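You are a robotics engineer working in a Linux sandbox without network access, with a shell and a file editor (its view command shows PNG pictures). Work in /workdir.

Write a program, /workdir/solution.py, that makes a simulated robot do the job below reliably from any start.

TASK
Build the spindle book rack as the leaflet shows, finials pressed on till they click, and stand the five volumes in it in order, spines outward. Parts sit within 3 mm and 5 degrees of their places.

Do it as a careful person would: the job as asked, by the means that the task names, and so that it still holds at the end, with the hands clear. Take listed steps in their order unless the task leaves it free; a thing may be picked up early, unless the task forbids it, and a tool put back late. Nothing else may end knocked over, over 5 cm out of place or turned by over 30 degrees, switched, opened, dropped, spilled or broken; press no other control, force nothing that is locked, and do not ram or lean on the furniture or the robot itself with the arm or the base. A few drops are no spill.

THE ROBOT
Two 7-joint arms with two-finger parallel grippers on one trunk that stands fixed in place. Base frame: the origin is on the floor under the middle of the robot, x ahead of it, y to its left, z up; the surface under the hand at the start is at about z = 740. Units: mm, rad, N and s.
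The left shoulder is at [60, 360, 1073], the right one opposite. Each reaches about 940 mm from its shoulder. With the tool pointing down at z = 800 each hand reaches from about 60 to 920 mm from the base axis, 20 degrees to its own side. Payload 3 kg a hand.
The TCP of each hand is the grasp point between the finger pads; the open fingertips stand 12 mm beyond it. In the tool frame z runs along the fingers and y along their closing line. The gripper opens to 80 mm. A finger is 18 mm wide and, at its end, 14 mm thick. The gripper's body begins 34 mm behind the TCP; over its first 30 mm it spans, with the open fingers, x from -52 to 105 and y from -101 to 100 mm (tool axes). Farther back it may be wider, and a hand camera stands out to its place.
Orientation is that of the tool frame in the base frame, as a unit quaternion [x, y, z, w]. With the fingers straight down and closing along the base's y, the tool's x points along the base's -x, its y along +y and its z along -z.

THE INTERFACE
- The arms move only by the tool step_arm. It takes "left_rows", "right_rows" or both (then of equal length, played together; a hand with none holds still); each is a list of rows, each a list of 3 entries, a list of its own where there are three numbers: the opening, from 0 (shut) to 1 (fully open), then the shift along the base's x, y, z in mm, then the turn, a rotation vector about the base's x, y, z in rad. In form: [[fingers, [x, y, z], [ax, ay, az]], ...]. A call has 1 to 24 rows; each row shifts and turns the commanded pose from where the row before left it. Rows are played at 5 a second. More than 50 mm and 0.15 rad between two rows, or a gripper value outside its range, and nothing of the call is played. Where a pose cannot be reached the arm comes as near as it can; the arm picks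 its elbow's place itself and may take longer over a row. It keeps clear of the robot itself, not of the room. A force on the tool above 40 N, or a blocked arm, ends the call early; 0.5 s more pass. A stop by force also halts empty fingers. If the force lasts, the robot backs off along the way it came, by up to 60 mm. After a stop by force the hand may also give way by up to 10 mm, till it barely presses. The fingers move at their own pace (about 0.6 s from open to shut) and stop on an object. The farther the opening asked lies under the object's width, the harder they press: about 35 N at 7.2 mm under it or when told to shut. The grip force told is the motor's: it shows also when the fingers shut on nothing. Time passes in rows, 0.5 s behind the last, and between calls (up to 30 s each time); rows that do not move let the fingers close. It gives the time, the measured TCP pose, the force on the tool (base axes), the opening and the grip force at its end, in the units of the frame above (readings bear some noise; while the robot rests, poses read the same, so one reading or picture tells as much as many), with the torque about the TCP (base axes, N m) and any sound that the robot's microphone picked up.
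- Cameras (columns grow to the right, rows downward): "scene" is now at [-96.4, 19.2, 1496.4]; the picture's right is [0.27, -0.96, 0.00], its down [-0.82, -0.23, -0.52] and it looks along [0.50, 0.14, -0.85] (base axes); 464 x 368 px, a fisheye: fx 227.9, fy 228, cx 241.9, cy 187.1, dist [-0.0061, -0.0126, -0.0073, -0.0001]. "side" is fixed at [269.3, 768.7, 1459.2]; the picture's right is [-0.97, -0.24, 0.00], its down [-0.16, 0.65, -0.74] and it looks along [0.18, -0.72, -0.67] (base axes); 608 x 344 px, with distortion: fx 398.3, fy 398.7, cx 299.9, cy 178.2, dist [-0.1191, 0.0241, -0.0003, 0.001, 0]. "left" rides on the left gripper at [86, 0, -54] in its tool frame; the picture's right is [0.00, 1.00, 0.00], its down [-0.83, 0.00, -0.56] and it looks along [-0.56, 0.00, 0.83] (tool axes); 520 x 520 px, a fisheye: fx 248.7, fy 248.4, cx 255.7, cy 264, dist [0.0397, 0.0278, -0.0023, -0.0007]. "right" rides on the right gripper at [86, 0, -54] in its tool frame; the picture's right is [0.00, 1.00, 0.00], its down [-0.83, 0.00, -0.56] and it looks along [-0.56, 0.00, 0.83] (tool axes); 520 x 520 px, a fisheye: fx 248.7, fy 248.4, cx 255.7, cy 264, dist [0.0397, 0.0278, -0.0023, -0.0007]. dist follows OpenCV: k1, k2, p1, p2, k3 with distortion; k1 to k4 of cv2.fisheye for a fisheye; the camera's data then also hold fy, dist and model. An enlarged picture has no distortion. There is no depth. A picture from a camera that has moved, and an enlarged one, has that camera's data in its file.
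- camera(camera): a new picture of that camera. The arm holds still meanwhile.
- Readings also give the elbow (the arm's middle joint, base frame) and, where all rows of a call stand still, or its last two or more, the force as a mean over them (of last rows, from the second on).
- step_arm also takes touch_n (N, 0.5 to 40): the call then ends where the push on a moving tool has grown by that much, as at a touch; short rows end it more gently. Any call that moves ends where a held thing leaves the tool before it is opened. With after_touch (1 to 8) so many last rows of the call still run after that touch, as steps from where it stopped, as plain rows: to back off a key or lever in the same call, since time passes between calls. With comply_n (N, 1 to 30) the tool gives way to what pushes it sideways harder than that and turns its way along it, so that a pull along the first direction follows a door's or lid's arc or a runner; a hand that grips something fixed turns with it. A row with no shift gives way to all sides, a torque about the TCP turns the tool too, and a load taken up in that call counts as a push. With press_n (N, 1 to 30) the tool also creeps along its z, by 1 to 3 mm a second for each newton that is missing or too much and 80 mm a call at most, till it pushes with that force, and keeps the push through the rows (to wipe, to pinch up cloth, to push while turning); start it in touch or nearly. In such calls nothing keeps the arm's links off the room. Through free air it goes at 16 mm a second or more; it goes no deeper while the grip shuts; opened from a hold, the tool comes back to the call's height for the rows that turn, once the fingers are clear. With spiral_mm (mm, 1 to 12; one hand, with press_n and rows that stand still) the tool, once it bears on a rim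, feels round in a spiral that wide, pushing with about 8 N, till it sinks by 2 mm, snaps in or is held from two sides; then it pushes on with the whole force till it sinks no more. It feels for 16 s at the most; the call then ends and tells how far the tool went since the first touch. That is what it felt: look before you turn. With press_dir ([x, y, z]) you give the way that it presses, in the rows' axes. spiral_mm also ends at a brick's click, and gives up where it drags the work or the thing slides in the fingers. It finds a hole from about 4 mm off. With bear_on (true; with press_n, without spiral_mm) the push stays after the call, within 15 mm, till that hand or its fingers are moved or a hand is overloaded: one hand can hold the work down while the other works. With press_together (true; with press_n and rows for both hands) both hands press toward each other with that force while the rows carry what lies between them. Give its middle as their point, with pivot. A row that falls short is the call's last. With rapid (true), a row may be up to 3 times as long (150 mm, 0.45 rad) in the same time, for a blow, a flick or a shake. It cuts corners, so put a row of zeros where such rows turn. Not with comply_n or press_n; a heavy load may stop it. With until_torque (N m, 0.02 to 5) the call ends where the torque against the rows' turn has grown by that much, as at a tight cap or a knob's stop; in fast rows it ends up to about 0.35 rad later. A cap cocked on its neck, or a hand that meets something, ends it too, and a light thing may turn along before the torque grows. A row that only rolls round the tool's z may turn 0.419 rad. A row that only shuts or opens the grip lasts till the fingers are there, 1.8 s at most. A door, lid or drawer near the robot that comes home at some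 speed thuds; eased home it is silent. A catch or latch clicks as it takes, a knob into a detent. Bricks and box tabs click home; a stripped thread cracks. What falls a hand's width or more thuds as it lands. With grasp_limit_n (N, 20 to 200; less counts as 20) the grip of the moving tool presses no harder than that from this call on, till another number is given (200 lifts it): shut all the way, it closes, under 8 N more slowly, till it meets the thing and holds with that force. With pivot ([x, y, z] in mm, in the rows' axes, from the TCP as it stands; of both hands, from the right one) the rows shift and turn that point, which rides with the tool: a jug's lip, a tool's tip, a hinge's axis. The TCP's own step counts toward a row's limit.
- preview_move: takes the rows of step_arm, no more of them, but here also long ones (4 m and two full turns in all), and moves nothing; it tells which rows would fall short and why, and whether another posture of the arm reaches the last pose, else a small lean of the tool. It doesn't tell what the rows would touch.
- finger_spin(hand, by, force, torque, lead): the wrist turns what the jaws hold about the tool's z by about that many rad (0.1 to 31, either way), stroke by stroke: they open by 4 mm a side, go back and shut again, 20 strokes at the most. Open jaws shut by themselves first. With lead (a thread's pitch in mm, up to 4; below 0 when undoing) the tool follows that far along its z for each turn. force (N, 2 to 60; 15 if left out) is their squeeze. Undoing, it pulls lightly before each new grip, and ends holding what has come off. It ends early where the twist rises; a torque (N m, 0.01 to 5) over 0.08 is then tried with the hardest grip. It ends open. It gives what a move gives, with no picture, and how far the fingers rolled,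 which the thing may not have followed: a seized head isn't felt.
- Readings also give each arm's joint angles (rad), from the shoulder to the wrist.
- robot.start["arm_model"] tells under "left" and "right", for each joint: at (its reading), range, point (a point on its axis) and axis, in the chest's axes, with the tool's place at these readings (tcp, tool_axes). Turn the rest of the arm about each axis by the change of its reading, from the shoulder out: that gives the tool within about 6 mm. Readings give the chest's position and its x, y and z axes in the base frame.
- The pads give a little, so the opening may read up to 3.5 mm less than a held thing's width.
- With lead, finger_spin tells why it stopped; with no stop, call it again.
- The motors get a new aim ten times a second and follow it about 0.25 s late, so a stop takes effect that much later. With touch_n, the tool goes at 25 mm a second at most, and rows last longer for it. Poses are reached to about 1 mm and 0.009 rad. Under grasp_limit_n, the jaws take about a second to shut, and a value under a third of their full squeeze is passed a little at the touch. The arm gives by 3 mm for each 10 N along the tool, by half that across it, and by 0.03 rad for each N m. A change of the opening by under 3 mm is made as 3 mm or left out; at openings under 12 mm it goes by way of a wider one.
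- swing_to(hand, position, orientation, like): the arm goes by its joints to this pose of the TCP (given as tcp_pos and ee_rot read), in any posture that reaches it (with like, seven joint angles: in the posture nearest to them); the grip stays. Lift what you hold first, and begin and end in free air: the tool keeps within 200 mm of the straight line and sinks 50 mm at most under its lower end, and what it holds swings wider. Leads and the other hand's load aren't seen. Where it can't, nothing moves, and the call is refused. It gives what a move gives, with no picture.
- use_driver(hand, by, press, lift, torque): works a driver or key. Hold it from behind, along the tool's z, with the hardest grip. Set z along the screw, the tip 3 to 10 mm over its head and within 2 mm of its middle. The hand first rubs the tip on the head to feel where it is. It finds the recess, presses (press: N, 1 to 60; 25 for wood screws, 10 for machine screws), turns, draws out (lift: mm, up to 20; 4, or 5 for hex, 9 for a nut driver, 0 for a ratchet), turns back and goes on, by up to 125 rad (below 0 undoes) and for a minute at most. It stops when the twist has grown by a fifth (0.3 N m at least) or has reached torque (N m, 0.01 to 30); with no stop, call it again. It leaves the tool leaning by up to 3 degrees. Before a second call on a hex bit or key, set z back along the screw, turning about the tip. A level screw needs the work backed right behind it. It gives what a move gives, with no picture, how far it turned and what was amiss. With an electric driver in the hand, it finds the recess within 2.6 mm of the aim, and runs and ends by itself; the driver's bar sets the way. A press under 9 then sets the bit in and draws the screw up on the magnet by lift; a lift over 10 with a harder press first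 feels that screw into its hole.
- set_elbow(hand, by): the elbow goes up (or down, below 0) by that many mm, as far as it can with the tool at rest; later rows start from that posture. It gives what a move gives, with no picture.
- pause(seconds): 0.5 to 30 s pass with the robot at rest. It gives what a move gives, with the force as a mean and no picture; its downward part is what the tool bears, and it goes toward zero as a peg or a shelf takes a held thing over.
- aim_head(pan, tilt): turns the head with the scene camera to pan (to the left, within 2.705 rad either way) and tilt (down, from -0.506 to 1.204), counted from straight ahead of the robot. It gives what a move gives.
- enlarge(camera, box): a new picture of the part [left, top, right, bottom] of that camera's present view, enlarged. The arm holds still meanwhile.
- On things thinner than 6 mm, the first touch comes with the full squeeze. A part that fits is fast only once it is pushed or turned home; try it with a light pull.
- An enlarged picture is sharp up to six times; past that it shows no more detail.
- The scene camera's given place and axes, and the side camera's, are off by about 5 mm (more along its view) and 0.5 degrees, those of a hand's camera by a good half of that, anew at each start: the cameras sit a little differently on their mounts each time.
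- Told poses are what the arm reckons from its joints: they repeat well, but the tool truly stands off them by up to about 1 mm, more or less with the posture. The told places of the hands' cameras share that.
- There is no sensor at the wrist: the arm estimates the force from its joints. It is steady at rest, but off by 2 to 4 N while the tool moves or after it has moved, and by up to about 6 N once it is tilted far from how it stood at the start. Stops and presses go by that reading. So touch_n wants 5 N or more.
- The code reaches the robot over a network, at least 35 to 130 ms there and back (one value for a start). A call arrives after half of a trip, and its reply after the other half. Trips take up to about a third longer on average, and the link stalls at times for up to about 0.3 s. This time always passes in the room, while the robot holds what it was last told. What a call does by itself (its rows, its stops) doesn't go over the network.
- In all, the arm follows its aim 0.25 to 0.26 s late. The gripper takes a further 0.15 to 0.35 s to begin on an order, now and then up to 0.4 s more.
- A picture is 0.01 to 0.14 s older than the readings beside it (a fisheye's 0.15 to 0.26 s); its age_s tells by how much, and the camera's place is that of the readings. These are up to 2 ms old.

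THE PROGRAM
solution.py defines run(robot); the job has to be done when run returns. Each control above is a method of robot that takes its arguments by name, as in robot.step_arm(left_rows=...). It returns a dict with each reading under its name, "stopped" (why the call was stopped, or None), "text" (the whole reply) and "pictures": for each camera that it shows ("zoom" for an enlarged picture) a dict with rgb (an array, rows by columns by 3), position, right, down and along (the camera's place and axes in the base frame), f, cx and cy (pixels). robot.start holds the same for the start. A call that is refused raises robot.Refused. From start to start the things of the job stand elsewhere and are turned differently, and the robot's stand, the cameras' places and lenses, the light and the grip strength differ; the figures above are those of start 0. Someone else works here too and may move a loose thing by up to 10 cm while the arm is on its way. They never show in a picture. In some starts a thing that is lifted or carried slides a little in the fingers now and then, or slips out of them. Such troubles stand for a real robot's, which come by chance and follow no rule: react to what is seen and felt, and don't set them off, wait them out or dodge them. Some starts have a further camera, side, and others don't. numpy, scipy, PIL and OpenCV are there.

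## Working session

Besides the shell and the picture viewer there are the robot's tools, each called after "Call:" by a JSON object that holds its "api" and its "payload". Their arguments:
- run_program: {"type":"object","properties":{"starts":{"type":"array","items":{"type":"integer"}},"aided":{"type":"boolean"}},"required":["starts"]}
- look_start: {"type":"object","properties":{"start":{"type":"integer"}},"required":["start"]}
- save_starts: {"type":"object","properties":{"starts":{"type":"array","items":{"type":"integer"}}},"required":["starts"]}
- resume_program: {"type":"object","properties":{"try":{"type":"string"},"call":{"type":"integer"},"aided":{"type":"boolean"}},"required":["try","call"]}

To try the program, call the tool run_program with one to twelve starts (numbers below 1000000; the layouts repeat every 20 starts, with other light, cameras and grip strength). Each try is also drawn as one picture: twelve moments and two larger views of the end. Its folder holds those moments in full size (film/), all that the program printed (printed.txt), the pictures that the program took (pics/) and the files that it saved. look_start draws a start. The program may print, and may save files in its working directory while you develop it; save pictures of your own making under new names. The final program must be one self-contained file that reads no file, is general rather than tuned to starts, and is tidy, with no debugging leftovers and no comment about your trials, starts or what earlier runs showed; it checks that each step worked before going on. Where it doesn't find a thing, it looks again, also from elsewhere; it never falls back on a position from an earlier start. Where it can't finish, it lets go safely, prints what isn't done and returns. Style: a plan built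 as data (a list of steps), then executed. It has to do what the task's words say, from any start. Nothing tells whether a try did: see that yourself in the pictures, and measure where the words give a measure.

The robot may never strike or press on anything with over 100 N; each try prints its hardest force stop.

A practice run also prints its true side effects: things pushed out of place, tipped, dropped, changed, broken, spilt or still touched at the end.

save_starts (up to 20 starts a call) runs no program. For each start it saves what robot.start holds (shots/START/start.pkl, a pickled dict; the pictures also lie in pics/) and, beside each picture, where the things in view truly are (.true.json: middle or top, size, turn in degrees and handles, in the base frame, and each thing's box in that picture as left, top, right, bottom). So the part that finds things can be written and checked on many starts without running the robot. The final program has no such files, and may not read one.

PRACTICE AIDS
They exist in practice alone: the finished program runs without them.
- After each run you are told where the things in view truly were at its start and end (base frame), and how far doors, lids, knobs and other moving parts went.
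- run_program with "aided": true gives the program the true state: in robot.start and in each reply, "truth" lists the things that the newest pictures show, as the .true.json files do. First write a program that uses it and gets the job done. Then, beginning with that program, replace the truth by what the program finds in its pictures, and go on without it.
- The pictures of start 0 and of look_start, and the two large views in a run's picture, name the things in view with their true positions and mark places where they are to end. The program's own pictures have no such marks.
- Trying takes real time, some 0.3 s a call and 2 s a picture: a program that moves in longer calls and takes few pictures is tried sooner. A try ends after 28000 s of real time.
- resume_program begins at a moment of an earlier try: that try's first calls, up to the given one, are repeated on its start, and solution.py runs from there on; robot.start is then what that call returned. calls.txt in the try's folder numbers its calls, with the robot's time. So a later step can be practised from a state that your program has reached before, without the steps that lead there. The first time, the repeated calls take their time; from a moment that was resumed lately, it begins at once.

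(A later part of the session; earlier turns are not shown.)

Call:
{"api": "run_program", "payload": {"starts": [40,51], "aided": true}}

```text
start 40: the program crashed; ended at 0 s after 0 calls; force stops 0; side effects: none; picture: runs/012_start40/film.png
truly, at the start (base frame, mm): rack base middle [518.0, 125.0, 757.0], turned -90.0 degrees; spindle middle [580.0, -64.0, 796.0], turned 1.0 degrees; spindle middle [581.0, -114.0, 796.0], turned 1.0 degrees; spindle middle [581.0, -164.0, 796.0], turned 1.0 degrees; spindle middle [582.0, -214.0, 796.0], turned 1.0 degrees; long rail middle [361.0, 132.0, 747.0], turned -78.0 degrees; short rail middle [299.0, 255.0, 747.0], turned 1.0 degrees; short rail middle [337.0, -110.0, 747.0], turned 163.0 degrees; divider middle [478.0, -110.0, 784.0], turned -90.0 degrees; divider middle [478.0, -158.0, 784.0], turned -90.0 degrees; divider middle [478.0, -206.0, 784.0], turned -90.0 degrees; divider middle [478.0, -254.0, 784.0], turned -90.0 degrees; red volume middle [553.0, 432.0, 817.0], turned -95.0 degrees; blue volume middle [409.0, 346.0, 817.0], turned -95.0 degrees; yellow volume middle [547.0, 366.0, 817.0], turned -95.0 degrees; green volume middle [541.0, 300.0, 817.0], turned -95.0 degrees
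truly, at the end (base frame, mm): rack base middle [518.0, 125.0, 757.0], turned -90.0 degrees; spindle middle [580.0, -64.0, 796.0], turned 1.0 degrees; spindle middle [581.0, -114.0, 796.0], turned 1.0 degrees; spindle middle [581.0, -164.0, 796.0], turned 1.0 degrees; spindle middle [582.0, -214.0, 796.0], turned 1.0 degrees; long rail middle [361.0, 132.0, 747.0], turned -78.0 degrees; short rail middle [299.0, 255.0, 747.0], turned 1.0 degrees; short rail middle [337.0, -110.0, 747.0], turned 163.0 degrees; divider middle [478.0, -110.0, 784.0], turned -90.0 degrees; divider middle [478.0, -158.0, 784.0], turned -90.0 degrees; divider middle [478.0, -206.0, 784.0], turned -90.0 degrees; divider middle [478.0, -254.0, 784.0], turned -90.0 degrees; red volume middle [553.0, 432.0, 817.0], turned -95.0 degrees; blue volume middle [409.0, 346.0, 817.0], turned -95.0 degrees; yellow volume middle [547.0, 366.0, 817.0], turned -95.0 degrees; green volume middle [541.0, 300.0, 817.0], turned -95.0 degrees
Traceback (most recent call last):
  File "solution.py", line 1283, in run
    try: job.survey()
         ~~~~~~~~~~^^
  File "solution.py", line 1243, in survey
    self.find_base()
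    ~~~~~~~~~~~~~~^^
  File "solution.py", line 1216, in find_base
    found = find_rack(self.world, [self.look_from(hand, x, y, 1080)], WHOLE_TABLE, 2.5)
                                   ~~~~~~~~~~~~~~^^^^^^^^^^^^^^^^^^
  File "solution.py", line 1208, in look_from
    self.travel(hand, hand.upright_at((x, y, z)))
    ~~~~~~~~~~~^^^^^^^^^^^^^^^^^^^^^^^^^^^^^^^^^^
  File "solution.py", line 1196, in travel
    self.travel(other, other.home)
    ~~~~~~~~~~~^^^^^^^^^^^^^^^^^^^
  File "solution.py", line 1196, in travel
    self.travel(other, other.home)
    ~~~~~~~~~~~^^^^^^^^^^^^^^^^^^^
  File "solution.py", line 1196, in travel
    self.travel(other, other.home)
    ~~~~~~~~~~~^^^^^^^^^^^^^^^^^^^
  File "solution.py", line 1195, in travel
    if other is not hand and distance(other.pose, other.home) > 20:
                             ~~~~~~~~^^^^^^^^^^^^^^^^^^^^^^^^
  File "solution.py", line 76, in distance
    return float(length(where(a) - where(b)))
                 ~~~~~~^^^^^^^^^^^^^^^^^^^^^
  File "solution.py", line 68, in length
    return np.linalg.norm(vectors, axis=-1)
           ~~~~~~~~~~~~~~^^^^^^^^^^^^^^^^^^
RecursionError: maximum recursion depth exceeded
Traceback (most recent call last):
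  File "solution.py", line 1286, in run
    print(round(time.time()-t),'rack',ps(W.rack),'leaf',W.leaflet is not None and ps(W.leaflet),len(W.things),len(W.spots))
                                      ~~^^^^^^^^
  File "solution.py", line 1260, in ps
    def ps(P): return f'({P[0,3]:.1f},{P[1,3]:.1f},{P[2,3]:.1f}|{heading(P):.1f})'
                          ~^^^^^
TypeError: 'NoneType' object is not subscriptable

start 51: the program crashed; ended at 0 s after 0 calls; force stops 0; side effects: none; picture: runs/012_start51/film.png
truly, at the start (base frame, mm): rack base middle [766.0, 12.0, 757.0], turned -95.0 degrees; spindle middle [845.0, -160.0, 796.0], turned 0.0 degrees; spindle middle [845.0, -210.0, 796.0], turned 0.0 degrees; spindle middle [845.0, -260.0, 796.0], turned 0.0 degrees; spindle middle [845.0, -310.0, 796.0], turned 0.0 degrees; long rail middle [634.0, -32.0, 747.0], turned -98.0 degrees; short rail middle [569.0, -101.0, 747.0], turned 179.0 degrees; short rail middle [506.0, 39.0, 747.0], turned -175.0 degrees; divider middle [740.0, -169.0, 784.0], turned -86.0 degrees; divider middle [744.0, -216.0, 784.0], turned -86.0 degrees; divider middle [747.0, -264.0, 784.0], turned -86.0 degrees; divider middle [750.0, -312.0, 784.0], turned -86.0 degrees; red volume middle [813.0, 331.0, 817.0], turned -90.0 degrees; blue volume middle [677.0, 232.0, 817.0], turned -90.0 degrees; yellow volume middle [813.0, 265.0, 817.0], turned -90.0 degrees; green volume middle [813.0, 199.0, 817.0], turned -90.0 degrees
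truly, at the end (base frame, mm): rack base middle [766.0, 12.0, 757.0], turned -95.0 degrees; spindle middle [845.0, -160.0, 796.0], turned 0.0 degrees; spindle middle [845.0, -210.0, 796.0], turned 0.0 degrees; spindle middle [845.0, -260.0, 796.0], turned 0.0 degrees; spindle middle [845.0, -310.0, 796.0], turned 0.0 degrees; long rail middle [634.0, -32.0, 747.0], turned -98.0 degrees; short rail middle [569.0, -101.0, 747.0], turned 179.0 degrees; short rail middle [506.0, 39.0, 747.0], turned -175.0 degrees; divider middle [740.0, -169.0, 784.0], turned -86.0 degrees; divider middle [744.0, -216.0, 784.0], turned -86.0 degrees; divider middle [747.0, -264.0, 784.0], turned -86.0 degrees; divider middle [750.0, -312.0, 784.0], turned -86.0 degrees; red volume middle [813.0, 331.0, 817.0], turned -90.0 degrees; blue volume middle [677.0, 232.0, 817.0], turned -90.0 degrees; yellow volume middle [813.0, 265.0, 817.0], turned -90.0 degrees; green volume middle [813.0, 199.0, 817.0], turned -90.0 degrees
Traceback (most recent call last):
  File "solution.py", line 1283, in run
    try: job.survey()
         ~~~~~~~~~~^^
  File "solution.py", line 1243, in survey
    self.find_base()
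    ~~~~~~~~~~~~~~^^
  File "solution.py", line 1216, in find_base
    found = find_rack(self.world, [self.look_from(hand, x, y, 1080)], WHOLE_TABLE, 2.5)
                                   ~~~~~~~~~~~~~~^^^^^^^^^^^^^^^^^^
  File "solution.py", line 1208, in look_from
    self.travel(hand, hand.upright_at((x, y, z)))
    ~~~~~~~~~~~^^^^^^^^^^^^^^^^^^^^^^^^^^^^^^^^^^
  File "solution.py", line 1196, in travel
    self.travel(other, other.home)
    ~~~~~~~~~~~^^^^^^^^^^^^^^^^^^^
  File "solution.py", line 1196, in travel
    self.travel(other, other.home)
    ~~~~~~~~~~~^^^^^^^^^^^^^^^^^^^
  File "solution.py", line 1196, in travel
    self.travel(other, other.home)
    ~~~~~~~~~~~^^^^^^^^^^^^^^^^^^^
  File "solution.py", line 1195, in travel
    if other is not hand and distance(other.pose, other.home) > 20:
                             ~~~~~~~~^^^^^^^^^^^^^^^^^^^^^^^^
  File "solution.py", line 76, in distance
    return float(length(where(a) - where(b)))
                 ~~~~~~^^^^^^^^^^^^^^^^^^^^^
  File "solution.py", line 68, in length
    return np.linalg.norm(vectors, axis=-1)
           ~~~~~~~~~~~~~~^^^^^^^^^^^^^^^^^^
RecursionError: maximum recursion depth exceeded
Traceback (most recent call last):
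  File "solution.py", line 1286, in run
    print(round(time.time()-t),'rack',ps(W.rack),'leaf',W.leaflet is not None and ps(W.leaflet),len(W.things),len(W.spots))
                                      ~~^^^^^^^^
  File "solution.py", line 1260, in ps
    def ps(P): return f'({P[0,3]:.1f},{P[1,3]:.1f},{P[2,3]:.1f}|{heading(P):.1f})'
                          ~^^^^^
TypeError: 'NoneType' object is not subscriptable
```

```bash
cd /workdir; wc -l dev/src/*.py; cat dev/build.sh
```

```text
  158 dev/src/10_geometry.py
  135 dev/src/20_shapes.py
  159 dev/src/25_parts.py
   56 dev/src/30_view.py
  107 dev/src/32_fit.py
   57 dev/src/34_scan.py
  100 dev/src/40_arm.py
   71 dev/src/45_hand.py
   64 dev/src/50_world.py
  133 dev/src/52_survey.py
  141 dev/src/55_plan.py
   72 dev/src/60_job.py
 1253 total
#!/bin/bash
# build.sh [tail files]: sources + optional dev tail -> solution.py
cd /workdir; cat dev/src/*.py "$@" > solution.py; python3 -m py_compile solution.py && wc -l solution.py
```

```bash
cd /workdir; cat dev/src/0*.py dev/src/10_geometry.py dev/src/20_shapes.py 2>/dev/null
```

```text
import copy
import itertools
from dataclasses import dataclass

import cv2
import numpy as np
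from scipy import fft
from scipy.spatial.transform import Rotation

# ---------------------------------------------------------------- geometry
# Poses are 4 x 4 matrices in the base frame, lengths are mm, named angles are degrees.

X, Y, Z = np.eye(3)


def frame(position=(0, 0, 0), rotation=np.eye(3)):
    pose = np.eye(4)
    pose[:3, :3], pose[:3, 3] = rotation, position
    return pose


def shift(x=0.0, y=0.0, z=0.0):
    return frame((x, y, z))


def spin(rotvec):
    return Rotation.from_rotvec(rotvec).as_matrix()


def rotvec(rotation):
    return Rotation.from_matrix(rotation).as_rotvec()


def turn(axis, degrees):
    return frame(rotation=spin(axis * np.radians(degrees)))


def flat(x, y, z, yaw=0.0):
    return shift(x, y, z) @ turn(Z, yaw)


def nudge(six):
    """The small motion with these three shifts (mm) and three turns (rad)."""
    return frame(six[:3], spin(six[3:]))


def inverse(pose):
    return frame(-pose[:3, :3].T @ pose[:3, 3], pose[:3, :3].T)


def apply(pose, points):
    return np.asarray(points, float) @ pose[:3, :3].T + pose[:3, 3]


def where(pose):
    return pose[:3, 3].copy()


def heading(pose):
    return np.degrees(np.arctan2(pose[1, 0], pose[0, 0]))


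def wrap(degrees, period=360.0):
    return (degrees + period / 2) % period - period / 2


def length(vectors):
    return np.linalg.norm(vectors, axis=-1)


def unit(vectors):
    return vectors / np.maximum(length(vectors), 1e-9)[..., None]


def distance(a, b):
    return float(length(where(a) - where(b)))


def angle(a, b):
    return float(np.degrees(length(rotvec(a[:3, :3].T @ b[:3, :3]))))


DOWN = turn(Y, 180)


def pointing(position, yaw=0.0, tilt=0.0):
    """A tool pose with the fingers down; a tilt over 0 raises the camera, one under 0 lowers it."""
    return shift(*position) @ turn(Z, yaw) @ turn(Y, tilt) @ DOWN


class Boxes:
    """A set of solid boxes."""

    def __init__(self, poses=(), halves=()):
        self.poses = np.reshape(poses, (-1, 4, 4))
        self.halves = np.reshape(halves, (-1, 3))

    @classmethod
    def spanning(cls, *spans):
        """Each span is (x0, x1, y0, y1, z0, z1)."""
        spans = np.reshape(np.array(spans, float), (-1, 3, 2))
        return cls([frame(s.mean(1)) for s in spans], np.abs(np.diff(spans))[..., 0] / 2)

    def at(self, pose):
        return Boxes(pose @ self.poses, self.halves)

    def grown(self, by):
        return Boxes(self.poses, self.halves + by)

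    def __add__(self, other):
        return Boxes(np.concatenate([self.poses, other.poses]), np.concatenate([self.halves, other.halves]))

    def __getitem__(self, some):
        return Boxes(self.poses[some], self.halves[some])

    def corners(self):
        signs = np.array(list(itertools.product((-1, 1), repeat=3)))
        return ((signs * self.halves[:, None]) @ self.poses[:, :3, :3].swapaxes(1, 2)
                + self.poses[:, None, :3, 3]).reshape(-1, 3)

    def lowest(self, poses):
        """For each pose of this set, the height of its lowest corner."""
        return (poses[..., 2, :3] @ self.corners().T).min(-1) + poses[..., 2, 3]

    def local(self, points):
        return np.einsum("...bi,bij->...bj", points[..., None, :] - self.poses[:, :3, 3], self.poses[:, :3, :3])

    def distances(self, points):
        """From each point to each box."""
        return length(np.maximum(np.abs(self.local(points)) - self.halves, 0))

    def hide(self, points, eye):
        """Which of the points lie behind a box, seen from eye."""
        start = self.local(eye)
        ray = self.local(points) - start
        ray[np.abs(ray) < 1e-9] = 1e-9
        a, b = (-self.halves - start) / ray, (self.halves - start) / ray
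        enter, leave = np.minimum(a, b).max(-1), np.maximum(a, b).min(-1)
        return ((enter < leave) & (enter < 1) & (leave > 0)).any(-1)

    def gaps(self, poses, others, cap=40.0):
        """For each pose of this set, its least gap to the others (under 0: they overlap)."""
        poses = np.reshape(poses, (-1, 4, 4))
        least = np.full(len(poses), cap)
        mine = poses[:, None] @ self.poses
        rough = others.distances(mine[..., :3, 3]) - length(self.halves)[:, None]
        k, i, j = np.nonzero(rough < cap)
        a, b = mine[k, i, :3, :3].swapaxes(1, 2), others.poses[j, :3, :3].swapaxes(1, 2)
        crossed = np.cross(a[:, :, None], b[:, None]).reshape(-1, 9, 3)
        axes = np.concatenate([a, b, unit(crossed) * (length(crossed) > 1e-3)[..., None]], 1)
        apart = np.abs(np.einsum("nai,ni->na", axes, mine[k, i, :3, 3] - others.poses[j, :3, 3]))
        for box_axes, halves in ((a, self.halves[i]), (b, others.halves[j])):
            apart -= np.einsum("nab,nb->na", np.abs(axes @ box_axes.swapaxes(1, 2)), halves)
        apart[length(axes) < 0.5] = -np.inf
        np.minimum.at(least, k, apart.max(1, initial=-np.inf))
        return least


# ---------------------------------------------------------------- shapes
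# An edge is six vectors: a point, the way along it, the way out, the normals of the two faces that meet there,
# and how the colour inside is expected to differ from that outside (brightness, redness, yellowness).

DARK, BRIGHT, EITHER = (-1, 0, 0), (1, 0, 0), (0, 0, 0)
MAHOGANY, BEECH, BRASS, SLATE = (0.1, 2, 0), (0.3, 1.5, 2), (0, 0.2, 0.6), (-0.5, -1, -1.5)


def edge(point, along, out, first, second, contrast):
    return np.array([point, along, out, first, second, contrast], float)


def moved(edges, pose):
    edges = np.array(edges, float).reshape(-1, 6, 3)
    edges[:, :5] = edges[:, :5] @ pose[:3, :3].T
    edges[:, 0] += where(pose)
    return edges


def oblong(half_x, half_y, x=0.0, y=0.0):
    return np.array([(1, 1), (-1, 1), (-1, -1), (1, -1)]) * (half_x, half_y) + (x, y)


def circle(radius, x=0.0, y=0.0, sides=16):
    angles = np.arange(sides) * 2 * np.pi / sides
    return np.c_[np.cos(angles), np.sin(angles)] * radius / np.cos(np.pi / sides) + (x, y)


def stations(start, end, step):
    count = max(1, round(float(length(end - start)) / step))
    return start + np.outer(np.arange(count) + 0.5, end - start) / count


def sides(corners, z, step):
    """Points round a level, counter-clockwise outline, each with the way along and the way out."""
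    corners = np.c_[corners, np.full(len(corners), z)]
    for start, end in zip(corners, np.roll(corners, -1, 0)):
        along = unit(end - start)
        for point in stations(start, end, step):
            yield point, along, np.cross(along, Z)


def patch(corners, z, contrast, step=7.0):
    """The edges of a patch on a face that looks up."""
    return [edge(point, along, out, Z, Z, contrast) for point, along, out in sides(corners, z, step)]


def prism(corners, low, high, contrast, step=7.0):
    edges = [edge(point, along, out + cap, cap, out, contrast)
             for z, cap in ((low, -Z), (high, Z)) for point, along, out in sides(corners, z, step)]
    outs = [out for _, _, out in sides(corners, 0, np.inf)]
    for corner, before, after in zip(corners, np.roll(outs, 1, 0), outs):
        edges += [edge(point, Z, before + after, before, after, contrast)
                  for point in stations(np.r_[corner, low], np.r_[corner, high], min(step, (high - low) / 3))]
    return edges


def rims(profile, contrast):
    """The sharp rings of a turned body; its profile is a list of (height, radius) from the foot up."""
    profile = np.array([(profile[0][0], 0), *profile, (profile[-1][0], 0)], float)
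    slopes = unit(np.diff(profile, axis=0))
    edges = []
    for (z, radius), below, above in zip(profile[1:-1], slopes, slopes[1:]):
        if below @ above < 0.75 and below[0] * above[1] < below[1] * above[0] and radius > 2:
            for point, along, out in sides(circle(radius), z, np.inf):
                first, second = below[0] * out - below[1] * Z, above[0] * out - above[1] * Z
                edges.append(edge(point, along, first + second, first, second, contrast))
    return edges


def contour(profile, contrast, eye, step=2.5):
    """The outline of a turned body as it is seen from eye."""
    profile = np.array(profile, float)
    reach = np.hypot(*eye[:2])
    toward = unit(eye * (1, 1, 0))
    edges = []
    for start, end in zip(profile, profile[1:]):
        if end[0] - start[0] > 0.1:
            slope = (end[1] - start[1]) / (end[0] - start[0])
            for z, radius in stations(start, end, step):
                cosine = (radius + slope * (eye[2] - z)) / max(reach, 1e-6)
                for side in (-1, 1) if abs(cosine) < 0.97 else ():
                    radial = cosine * toward + side * np.sqrt(1 - cosine ** 2) * np.cross(Z, toward)
                    point = radius * radial + z * Z
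                    edges.append(edge(point, unit(Z + slope * radial), radial - slope * Z,
                                      eye - point, point - eye, contrast))
    return edges


class Shape:
    """What a thing looks like and the room it takes, in its own frame."""

    def __init__(self, boxes, edges=(), turned=(), cores=None):
        self.boxes = boxes
        self.cores = boxes.grown(-2.5) if cores is None else cores
        self.edges = moved(edges, np.eye(4))
        self.turned = list(turned)

    @classmethod
    def lathed(cls, boxes, *pieces):
        """Each piece is a profile and its contrast."""
        spans = [(-r, r, -r, r, z0, z1) for profile, _ in pieces for (z0, r0), (z1, r1) in zip(profile, profile[1:])
                 for r in [0.65 * min(r0, r1)] if z1 - z0 > 2]
        return cls(boxes, [e for piece in pieces for e in rims(*piece)], [(np.eye(4), *piece) for piece in pieces],
                   Boxes.spanning(*spans).grown(-0.2))

    def at(self, pose):
        return Shape(self.boxes.at(pose), moved(self.edges, pose),
                     [(pose @ axis, *piece) for axis, *piece in self.turned], self.cores.at(pose))

    def __add__(self, other):
        return Shape(self.boxes + other.boxes, np.concatenate([self.edges, other.edges]),
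                     self.turned + other.turned, self.cores + other.cores)

    @staticmethod
    def joined(shapes):
        """Several shapes as one, without the edges where they touch."""
        whole = Shape(Boxes())
        for shape in shapes:
            others = sum((other.boxes for other in shapes if other is not shape), Boxes())
            free = others.distances(shape.edges[:, 0]).min(1, initial=9) > 1.2
            whole += Shape(shape.boxes, shape.edges[free], shape.turned, shape.cores)
        return whole

    def outline(self, eye):
        """The edges that show from eye. Creases, where the thing lies on both sides, have no known contrast."""
        edges = np.concatenate([self.edges] + [moved(contour(*piece, apply(inverse(axis), eye)), axis)
                                               for axis, *piece in self.turned])
        facing = np.einsum("nfi,ni->nf", unit(edges[:, 3:5]), unit(eye - edges[:, 0])) > 0.03
        crease = facing.all(1) & (edges[:, 3] != edges[:, 4]).any(1)
        edges[crease, 5] = EITHER
        edges = edges[facing.any(1) & ~(crease & ((edges[:, 3] * edges[:, 4]).sum(1) > 0.8))]
        return edges[~self.cores.hide(edges[:, 0], eye)]
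```

```bash
cd /workdir; cat dev/src/25_parts.py dev/src/30_view.py
```

```text
# ---------------------------------------------------------------- the parts
# A part's frame has its origin in the middle of its foot, z up, and x across the way it is gripped (along it for a
# rail). The base's x runs to the right and its y to the back, seen from its label.

TABLE = 740.0
POSTS = [(-101.5, 56), (101.5, 56), (-101.5, -56), (101.5, -56)]
SLOTS = [(u, -8) for u in (-58.8, -19.6, 19.6, 58.8)]
COVERS = {"red": (0, 1, -0.1), "blue": (0, -0.6, -0.8), "yellow": (0, 0.3, 0.95), "green": (0, -0.9, 0.4),
          "purple": (0, 0.35, -0.95)}

BASE = Shape(
    Boxes.spanning((-124, 124, -78, 78, 0, 15), (-118.5, 118.5, -72.5, 72.5, 15, 34)),
    prism(oblong(118.5, 72.6), 15.5, 34, MAHOGANY, 9)
    + [e for post in POSTS for e in patch(circle(6.1, *post), 33.2, DARK)]
    + [e for slot in SLOTS for e in patch(oblong(6.45, 45.4, *slot), 33.2, DARK)])

SPINDLE = Shape.lathed(
    Boxes.spanning((-6, 6, -6, 6, 0, 14), (-9, 9, -9, 9, 14, 72), (-4, 4, -4, 4, 72, 96)),
    ([(0, 4.9), (1.2, 5.9), (14, 5.9)], (0.5, 0, 1)),
    ([(14, 8.7), (20, 8.9), (24.5, 6.8), (36, 8.4), (56, 6.9), (62, 8.8), (71.8, 8.8)], MAHOGANY),
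    ([(71.8, 3.9), (94, 3.9), (96, 2.8)], (0.3, 0.7, 1.5)))

FINIAL = Shape.lathed(
    Boxes.spanning((-9, 9, -9, 9, 0, 13), (-10, 10, -10, 10, 13, 29)),
    ([(0, 9), (11, 9), (13.3, 7), (15, 8.3), (17.5, 9.6), (20, 10), (22.5, 9.6), (25, 8.3), (27.3, 5.9), (29, 1.9)],
     BRASS))
ON_ITS_SIDE = shift(-14.5, 0, 9) @ turn(Y, 87.2)


def divider_shape():
    angles = np.radians(np.linspace(0, 90, 5))
    corner = np.c_[np.cos(angles), np.sin(angles)] * 18 + (26.8, 57.8)
    outline = np.r_[[(-44.8, 0.2), (44.8, 0.2)], corner, corner[::-1] * (-1, 1)]
    shape = Shape(Boxes.spanning((-45, 45, 0, 76, -6, 6)), prism(outline, -5.9, 5.9, (0.3, 2, 0)),
                  cores=Boxes.spanning((-43, 43, 2, 62, -4.5, 4.5), (-32, 32, 2, 74, -4.5, 4.5)))
    return shape.at(frame(rotation=np.array([Y, Z, X]).T))


def rail_shape(hole, lap):
    """A rail with a hole that far to either side, in a lap from the height lap[0] to lap[1]."""
    body = hole - 9
    edges = [e for e in prism(oblong(body, 9.1), 0, 14, BEECH) if abs(e[0, 0]) < body or not lap[0] <= e[0, 2] <= lap[1]]
    for x in (-hole, hole):
        edges += [e for e in prism(oblong(9.1, 9.1, x), *lap, BEECH, 6) if abs(e[0, 0]) > body]
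        edges += patch(circle(4.3, x, 0, 12), lap[1] - 0.3, DARK)
    boxes = Boxes.spanning((-body, body, -9, 9, 0, 14), (-hole - 9, hole + 9, -9, 9, *lap))
    return Shape(boxes, edges, cores=boxes.grown(-1.5))


def book_shape(cover):
    boards = prism(oblong(11.8, 50), 0, 142, np.multiply(cover, 1.5) + (-0.3, 0, 0), 12)
    edges = [e for e in boards if e[0, 1] < 49.9 or abs(e[0, 0]) > 11] + patch(oblong(9.95, 47.7, 0, 0.6), 139, BRIGHT, 5)
    return Shape(Boxes.spanning((-12, 12, -50, 50, 0, 142)), edges, cores=Boxes.spanning((-10, 10, -48, 48, 2, 136)))


def holder_shape(half_x, half_y, height):
    return Shape(Boxes.spanning((-half_x, half_x, -half_y, half_y, 0, height)),
                 prism(oblong(half_x, half_y), 0, height, SLATE, 12))


def pad_shape(side):
    """The dark pad of a finger, in the tool's frame with the jaws shut."""
    edges = [edge((9, side * y, 10.2), Y, Z, X, Z, DARK) for y in np.linspace(1.5, 8.5, 5)]
    edges += [edge((9, side * 9.5, z), Z, side * Y, X, X, DARK) for z in np.linspace(-3, 9, 7)]
    edges += [edge((-9, side * y, -4.65), Y, -Z, -Z, -X, DARK) for y in np.linspace(1, 6, 4)]
    return Shape(Boxes(), edges)


DIVIDER, BOOK = divider_shape(), book_shape((0, 0, 0))
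LONG_RAIL, SHORT_RAIL = rail_shape(101.5, (0, 7)), rail_shape(56, (7, 14))
PADS = {side: pad_shape(side) for side in (-1, 1)}

# The leaflet's frame lies in the middle of its foot, with x to the back. It leans, it is known by its drawing of the
# rack from above, and it stands before a wall.
LEAFLET = Shape(
    Boxes.spanning((-213, 213, 0, 312, -100, 0)),
    patch(oblong(54.6, 33.7, 100.3, 51.5), 0, DARK)
    + [e for k in range(-2, 3) for e in patch(oblong(4.3, 20.3, 100.3 + 17.3 * k, 48.3), 0, BRIGHT, 10)],
).at(turn(Y, 11) @ frame(rotation=np.array([-Y, Z, -X]).T))
WALL = Shape(Boxes.spanning((0, 600, -1500, 1500, 0, 1500)),
             [edge((0, y, 0), Y, -X, Z, Z, (0, -1, -2)) for y in np.linspace(-370, -250, 25)])


@dataclass(eq=False)
class Grip:
    """A way to hold a part: the tool's pose in the part's frame, and how much worse than the best way it is."""
    pose: np.ndarray
    cost: float = 0.0


@dataclass(eq=False)
class Kind:
    """What is known of one kind of part. Heights count from its seat in the rack."""
    shape: Shape
    width: float  # between the jaws
    period: float  # the turn about z after which it looks the same
    grips: list
    mouth: float  # the height at which it begins to enter
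    releases: tuple  # heights at which it may be let go
    rest: np.ndarray = None  # its pose on the table, if it can be set down there

    def turns(self):
        return np.array([turn(Z, yaw) for yaw in np.arange(0, 360, self.period)])


def top_grips(height, yaws, tilts, offsets=(0,)):
    """Grips from above; a tilted hand holds higher, as one corner of its fingers reaches lower."""
    return [Grip(pointing((offset, 0, height + abs(tilt) / 15), yaw, tilt), abs(tilt) / 10 + abs(offset) / 25)
            for yaw in yaws for tilt in tilts for offset in offsets]


def finial_grips():
    """Grips on the ball of a lying finial. The slanting ones can stand it up, the others only move it."""
    ways = [(0, 48, 16.5, 0), (180, -31, 16.5, 0.5), (0, 40, 16.7, 1), (180, -25, 16.5, 1.5)]
    ways += [(yaw + skew, tilt, 14.5 + abs(tilt) / 12, 2 + abs(skew) / 10 + abs(tilt) / 15)
             for yaw in (0, 180) for skew in (0, -20, 20, -40, 40) for tilt in (0, -22, 22)]
    return [Grip(inverse(ON_ITS_SIDE) @ pointing((5.5, 0, height), yaw, tilt), cost) for yaw, tilt, height, cost in ways]


TILTS = (0, -15, -30, 15)
KINDS = {
    "divider": Kind(DIVIDER, 12, 180, top_grips(70, [90], TILTS), 16, (1, 5), np.eye(4)),
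    "spindle": Kind(SPINDLE, 8, 15, top_grips(92, [0], TILTS) + top_grips(96, [0], TILTS), 14, (1, 4, 7)),
    "long rail": Kind(LONG_RAIL, 18, 180, top_grips(14.5, [0], (0, -15, 15), (0, -30, 30)), 24, (1, 6, 12), np.eye(4)),
    "short rail": Kind(SHORT_RAIL, 18, 180, top_grips(14.5, [0], (0, -15, 15), (0, -20, 20)), 17, (1, 6, 11), np.eye(4)),
    "finial": Kind(FINIAL, 20, 15, finial_grips(), 10, (0,), ON_ITS_SIDE),
    **{colour + " volume": Kind(book_shape(cover), 24, 360, top_grips(140, [90, -90], TILTS), 60, (1, 17, 22), np.eye(4))
       for colour, cover in COVERS.items()},
}

# Each holder with what it holds, and where.
HOLDERS = {
    "divider": (holder_shape(94.7, 55.7, 13.5), DIVIDER, [shift(x, 0, 6) for x in (-72, -24, 24, 72)]),
    "spindle": (holder_shape(95, 21.7, 17.5), SPINDLE, [shift(x, 0, 8) for x in (-75, -25, 25, 75)]),
    "volume": (holder_shape(87.8, 126.9, 15), BOOK,
               [shift(x, y, 6) for x, y in ((-66, 68), (0, 68), (66, 68), (-33, -68), (33, -68))]),
}


@dataclass(eq=False)
class Seat:
    """A place in the rack, in the base's frame, and the kind of part that belongs there."""
    name: str
    part: str
    pose: np.ndarray


CORNERS = ["back left", "back right", "front left", "front right"]
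DIVIDER_SEATS = [Seat(f"divider {k + 1}", "divider", shift(*slot, 18)) for k, slot in enumerate(SLOTS)]
SPINDLE_SEATS = [Seat(f"{corner} spindle", "spindle", shift(*post, 20)) for corner, post in zip(CORNERS, POSTS)]
RAIL_SEATS = [Seat("back rail", "long rail", shift(0, 56, 92)),
              Seat("left rail", "short rail", flat(-101.5, 0, 92, 90)),
              Seat("right rail", "short rail", flat(101.5, 0, 92, 90))]
FINIAL_SEATS = [Seat(f"{corner} finial", "finial", shift(*post, 106)) for corner, post in zip(CORNERS, POSTS)]
VOLUME_SEATS = [Seat(f"volume {k + 1}", colour + " volume", shift(39.2 * (k - 2), -8, 34))
                for k, colour in enumerate(COVERS)]
SEATS = DIVIDER_SEATS + SPINDLE_SEATS + RAIL_SEATS + FINIAL_SEATS + VOLUME_SEATS


# ---------------------------------------------------------------- pictures

def camera_pose(picture):
    axes = np.array([picture["right"], picture["down"], picture["along"]]).T
    return frame(picture["position"], Rotation.from_matrix(axes).as_matrix())


def pixels(lens, local):
    """Where points, given in the camera's own frame, show in a picture with this lens."""
    x, y, z = np.moveaxis(local, -1, 0)
    if lens.get("model") == "fisheye":
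        radius = np.maximum(np.hypot(x, y), 1e-9)
        theta = np.arctan2(radius, z)
        scale = theta * np.polyval([*lens["dist"][::-1], 1], theta ** 2) / radius
    else:
        scale = 1 / np.maximum(z, 1e-3)
    return np.stack([lens["cx"] + lens["f"] * x * scale, lens["cy"] + lens.get("fy", lens["f"]) * y * scale], -1)


class View:
    """A picture as brightness, redness and yellowness (all logarithmic), with its camera."""

    def __init__(self, picture, correction=np.eye(4), blinds=Boxes()):
        self.lens = picture
        self.blinds = blinds
        self.correct(correction)
        r, g, b = np.moveaxis(np.log(cv2.GaussianBlur(picture["rgb"].astype(np.float32), (0, 0), 0.7) + 6), -1, 0)
        self.colours = np.dstack([(r + g + b) / 3, r - g, g - b])

    def correct(self, correction):
        self.pose = camera_pose(self.lens) @ correction
        self.eye = where(self.pose)

    def project(self, points):
        return pixels(self.lens, apply(inverse(self.pose), points))

    def covers(self, points, border=3):
        local = apply(inverse(self.pose), points)
        height, width = self.colours.shape[:2]
        u, v = np.moveaxis(pixels(self.lens, local), -1, 0)
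        inside = (u > border) & (u < width - 1 - border) & (v > border) & (v < height - 1 - border)
        return inside & (local[..., 2] > 0.45 * length(local))

    def shows(self, points, screens=Boxes()):
        return self.covers(points) & ~(self.blinds + screens).hide(points, self.eye)

    def colour(self, points):
        """The colours at a list or a grid of points."""
        return self.sample(self.project(points))

    def sample(self, spots):
        grid = spots.reshape(len(spots), -1, 2).astype(np.float32)
        found = cv2.remap(self.colours, grid, None, cv2.INTER_LINEAR, borderMode=cv2.BORDER_REPLICATE)
        return found.reshape(*spots.shape[:-1], 3)
```

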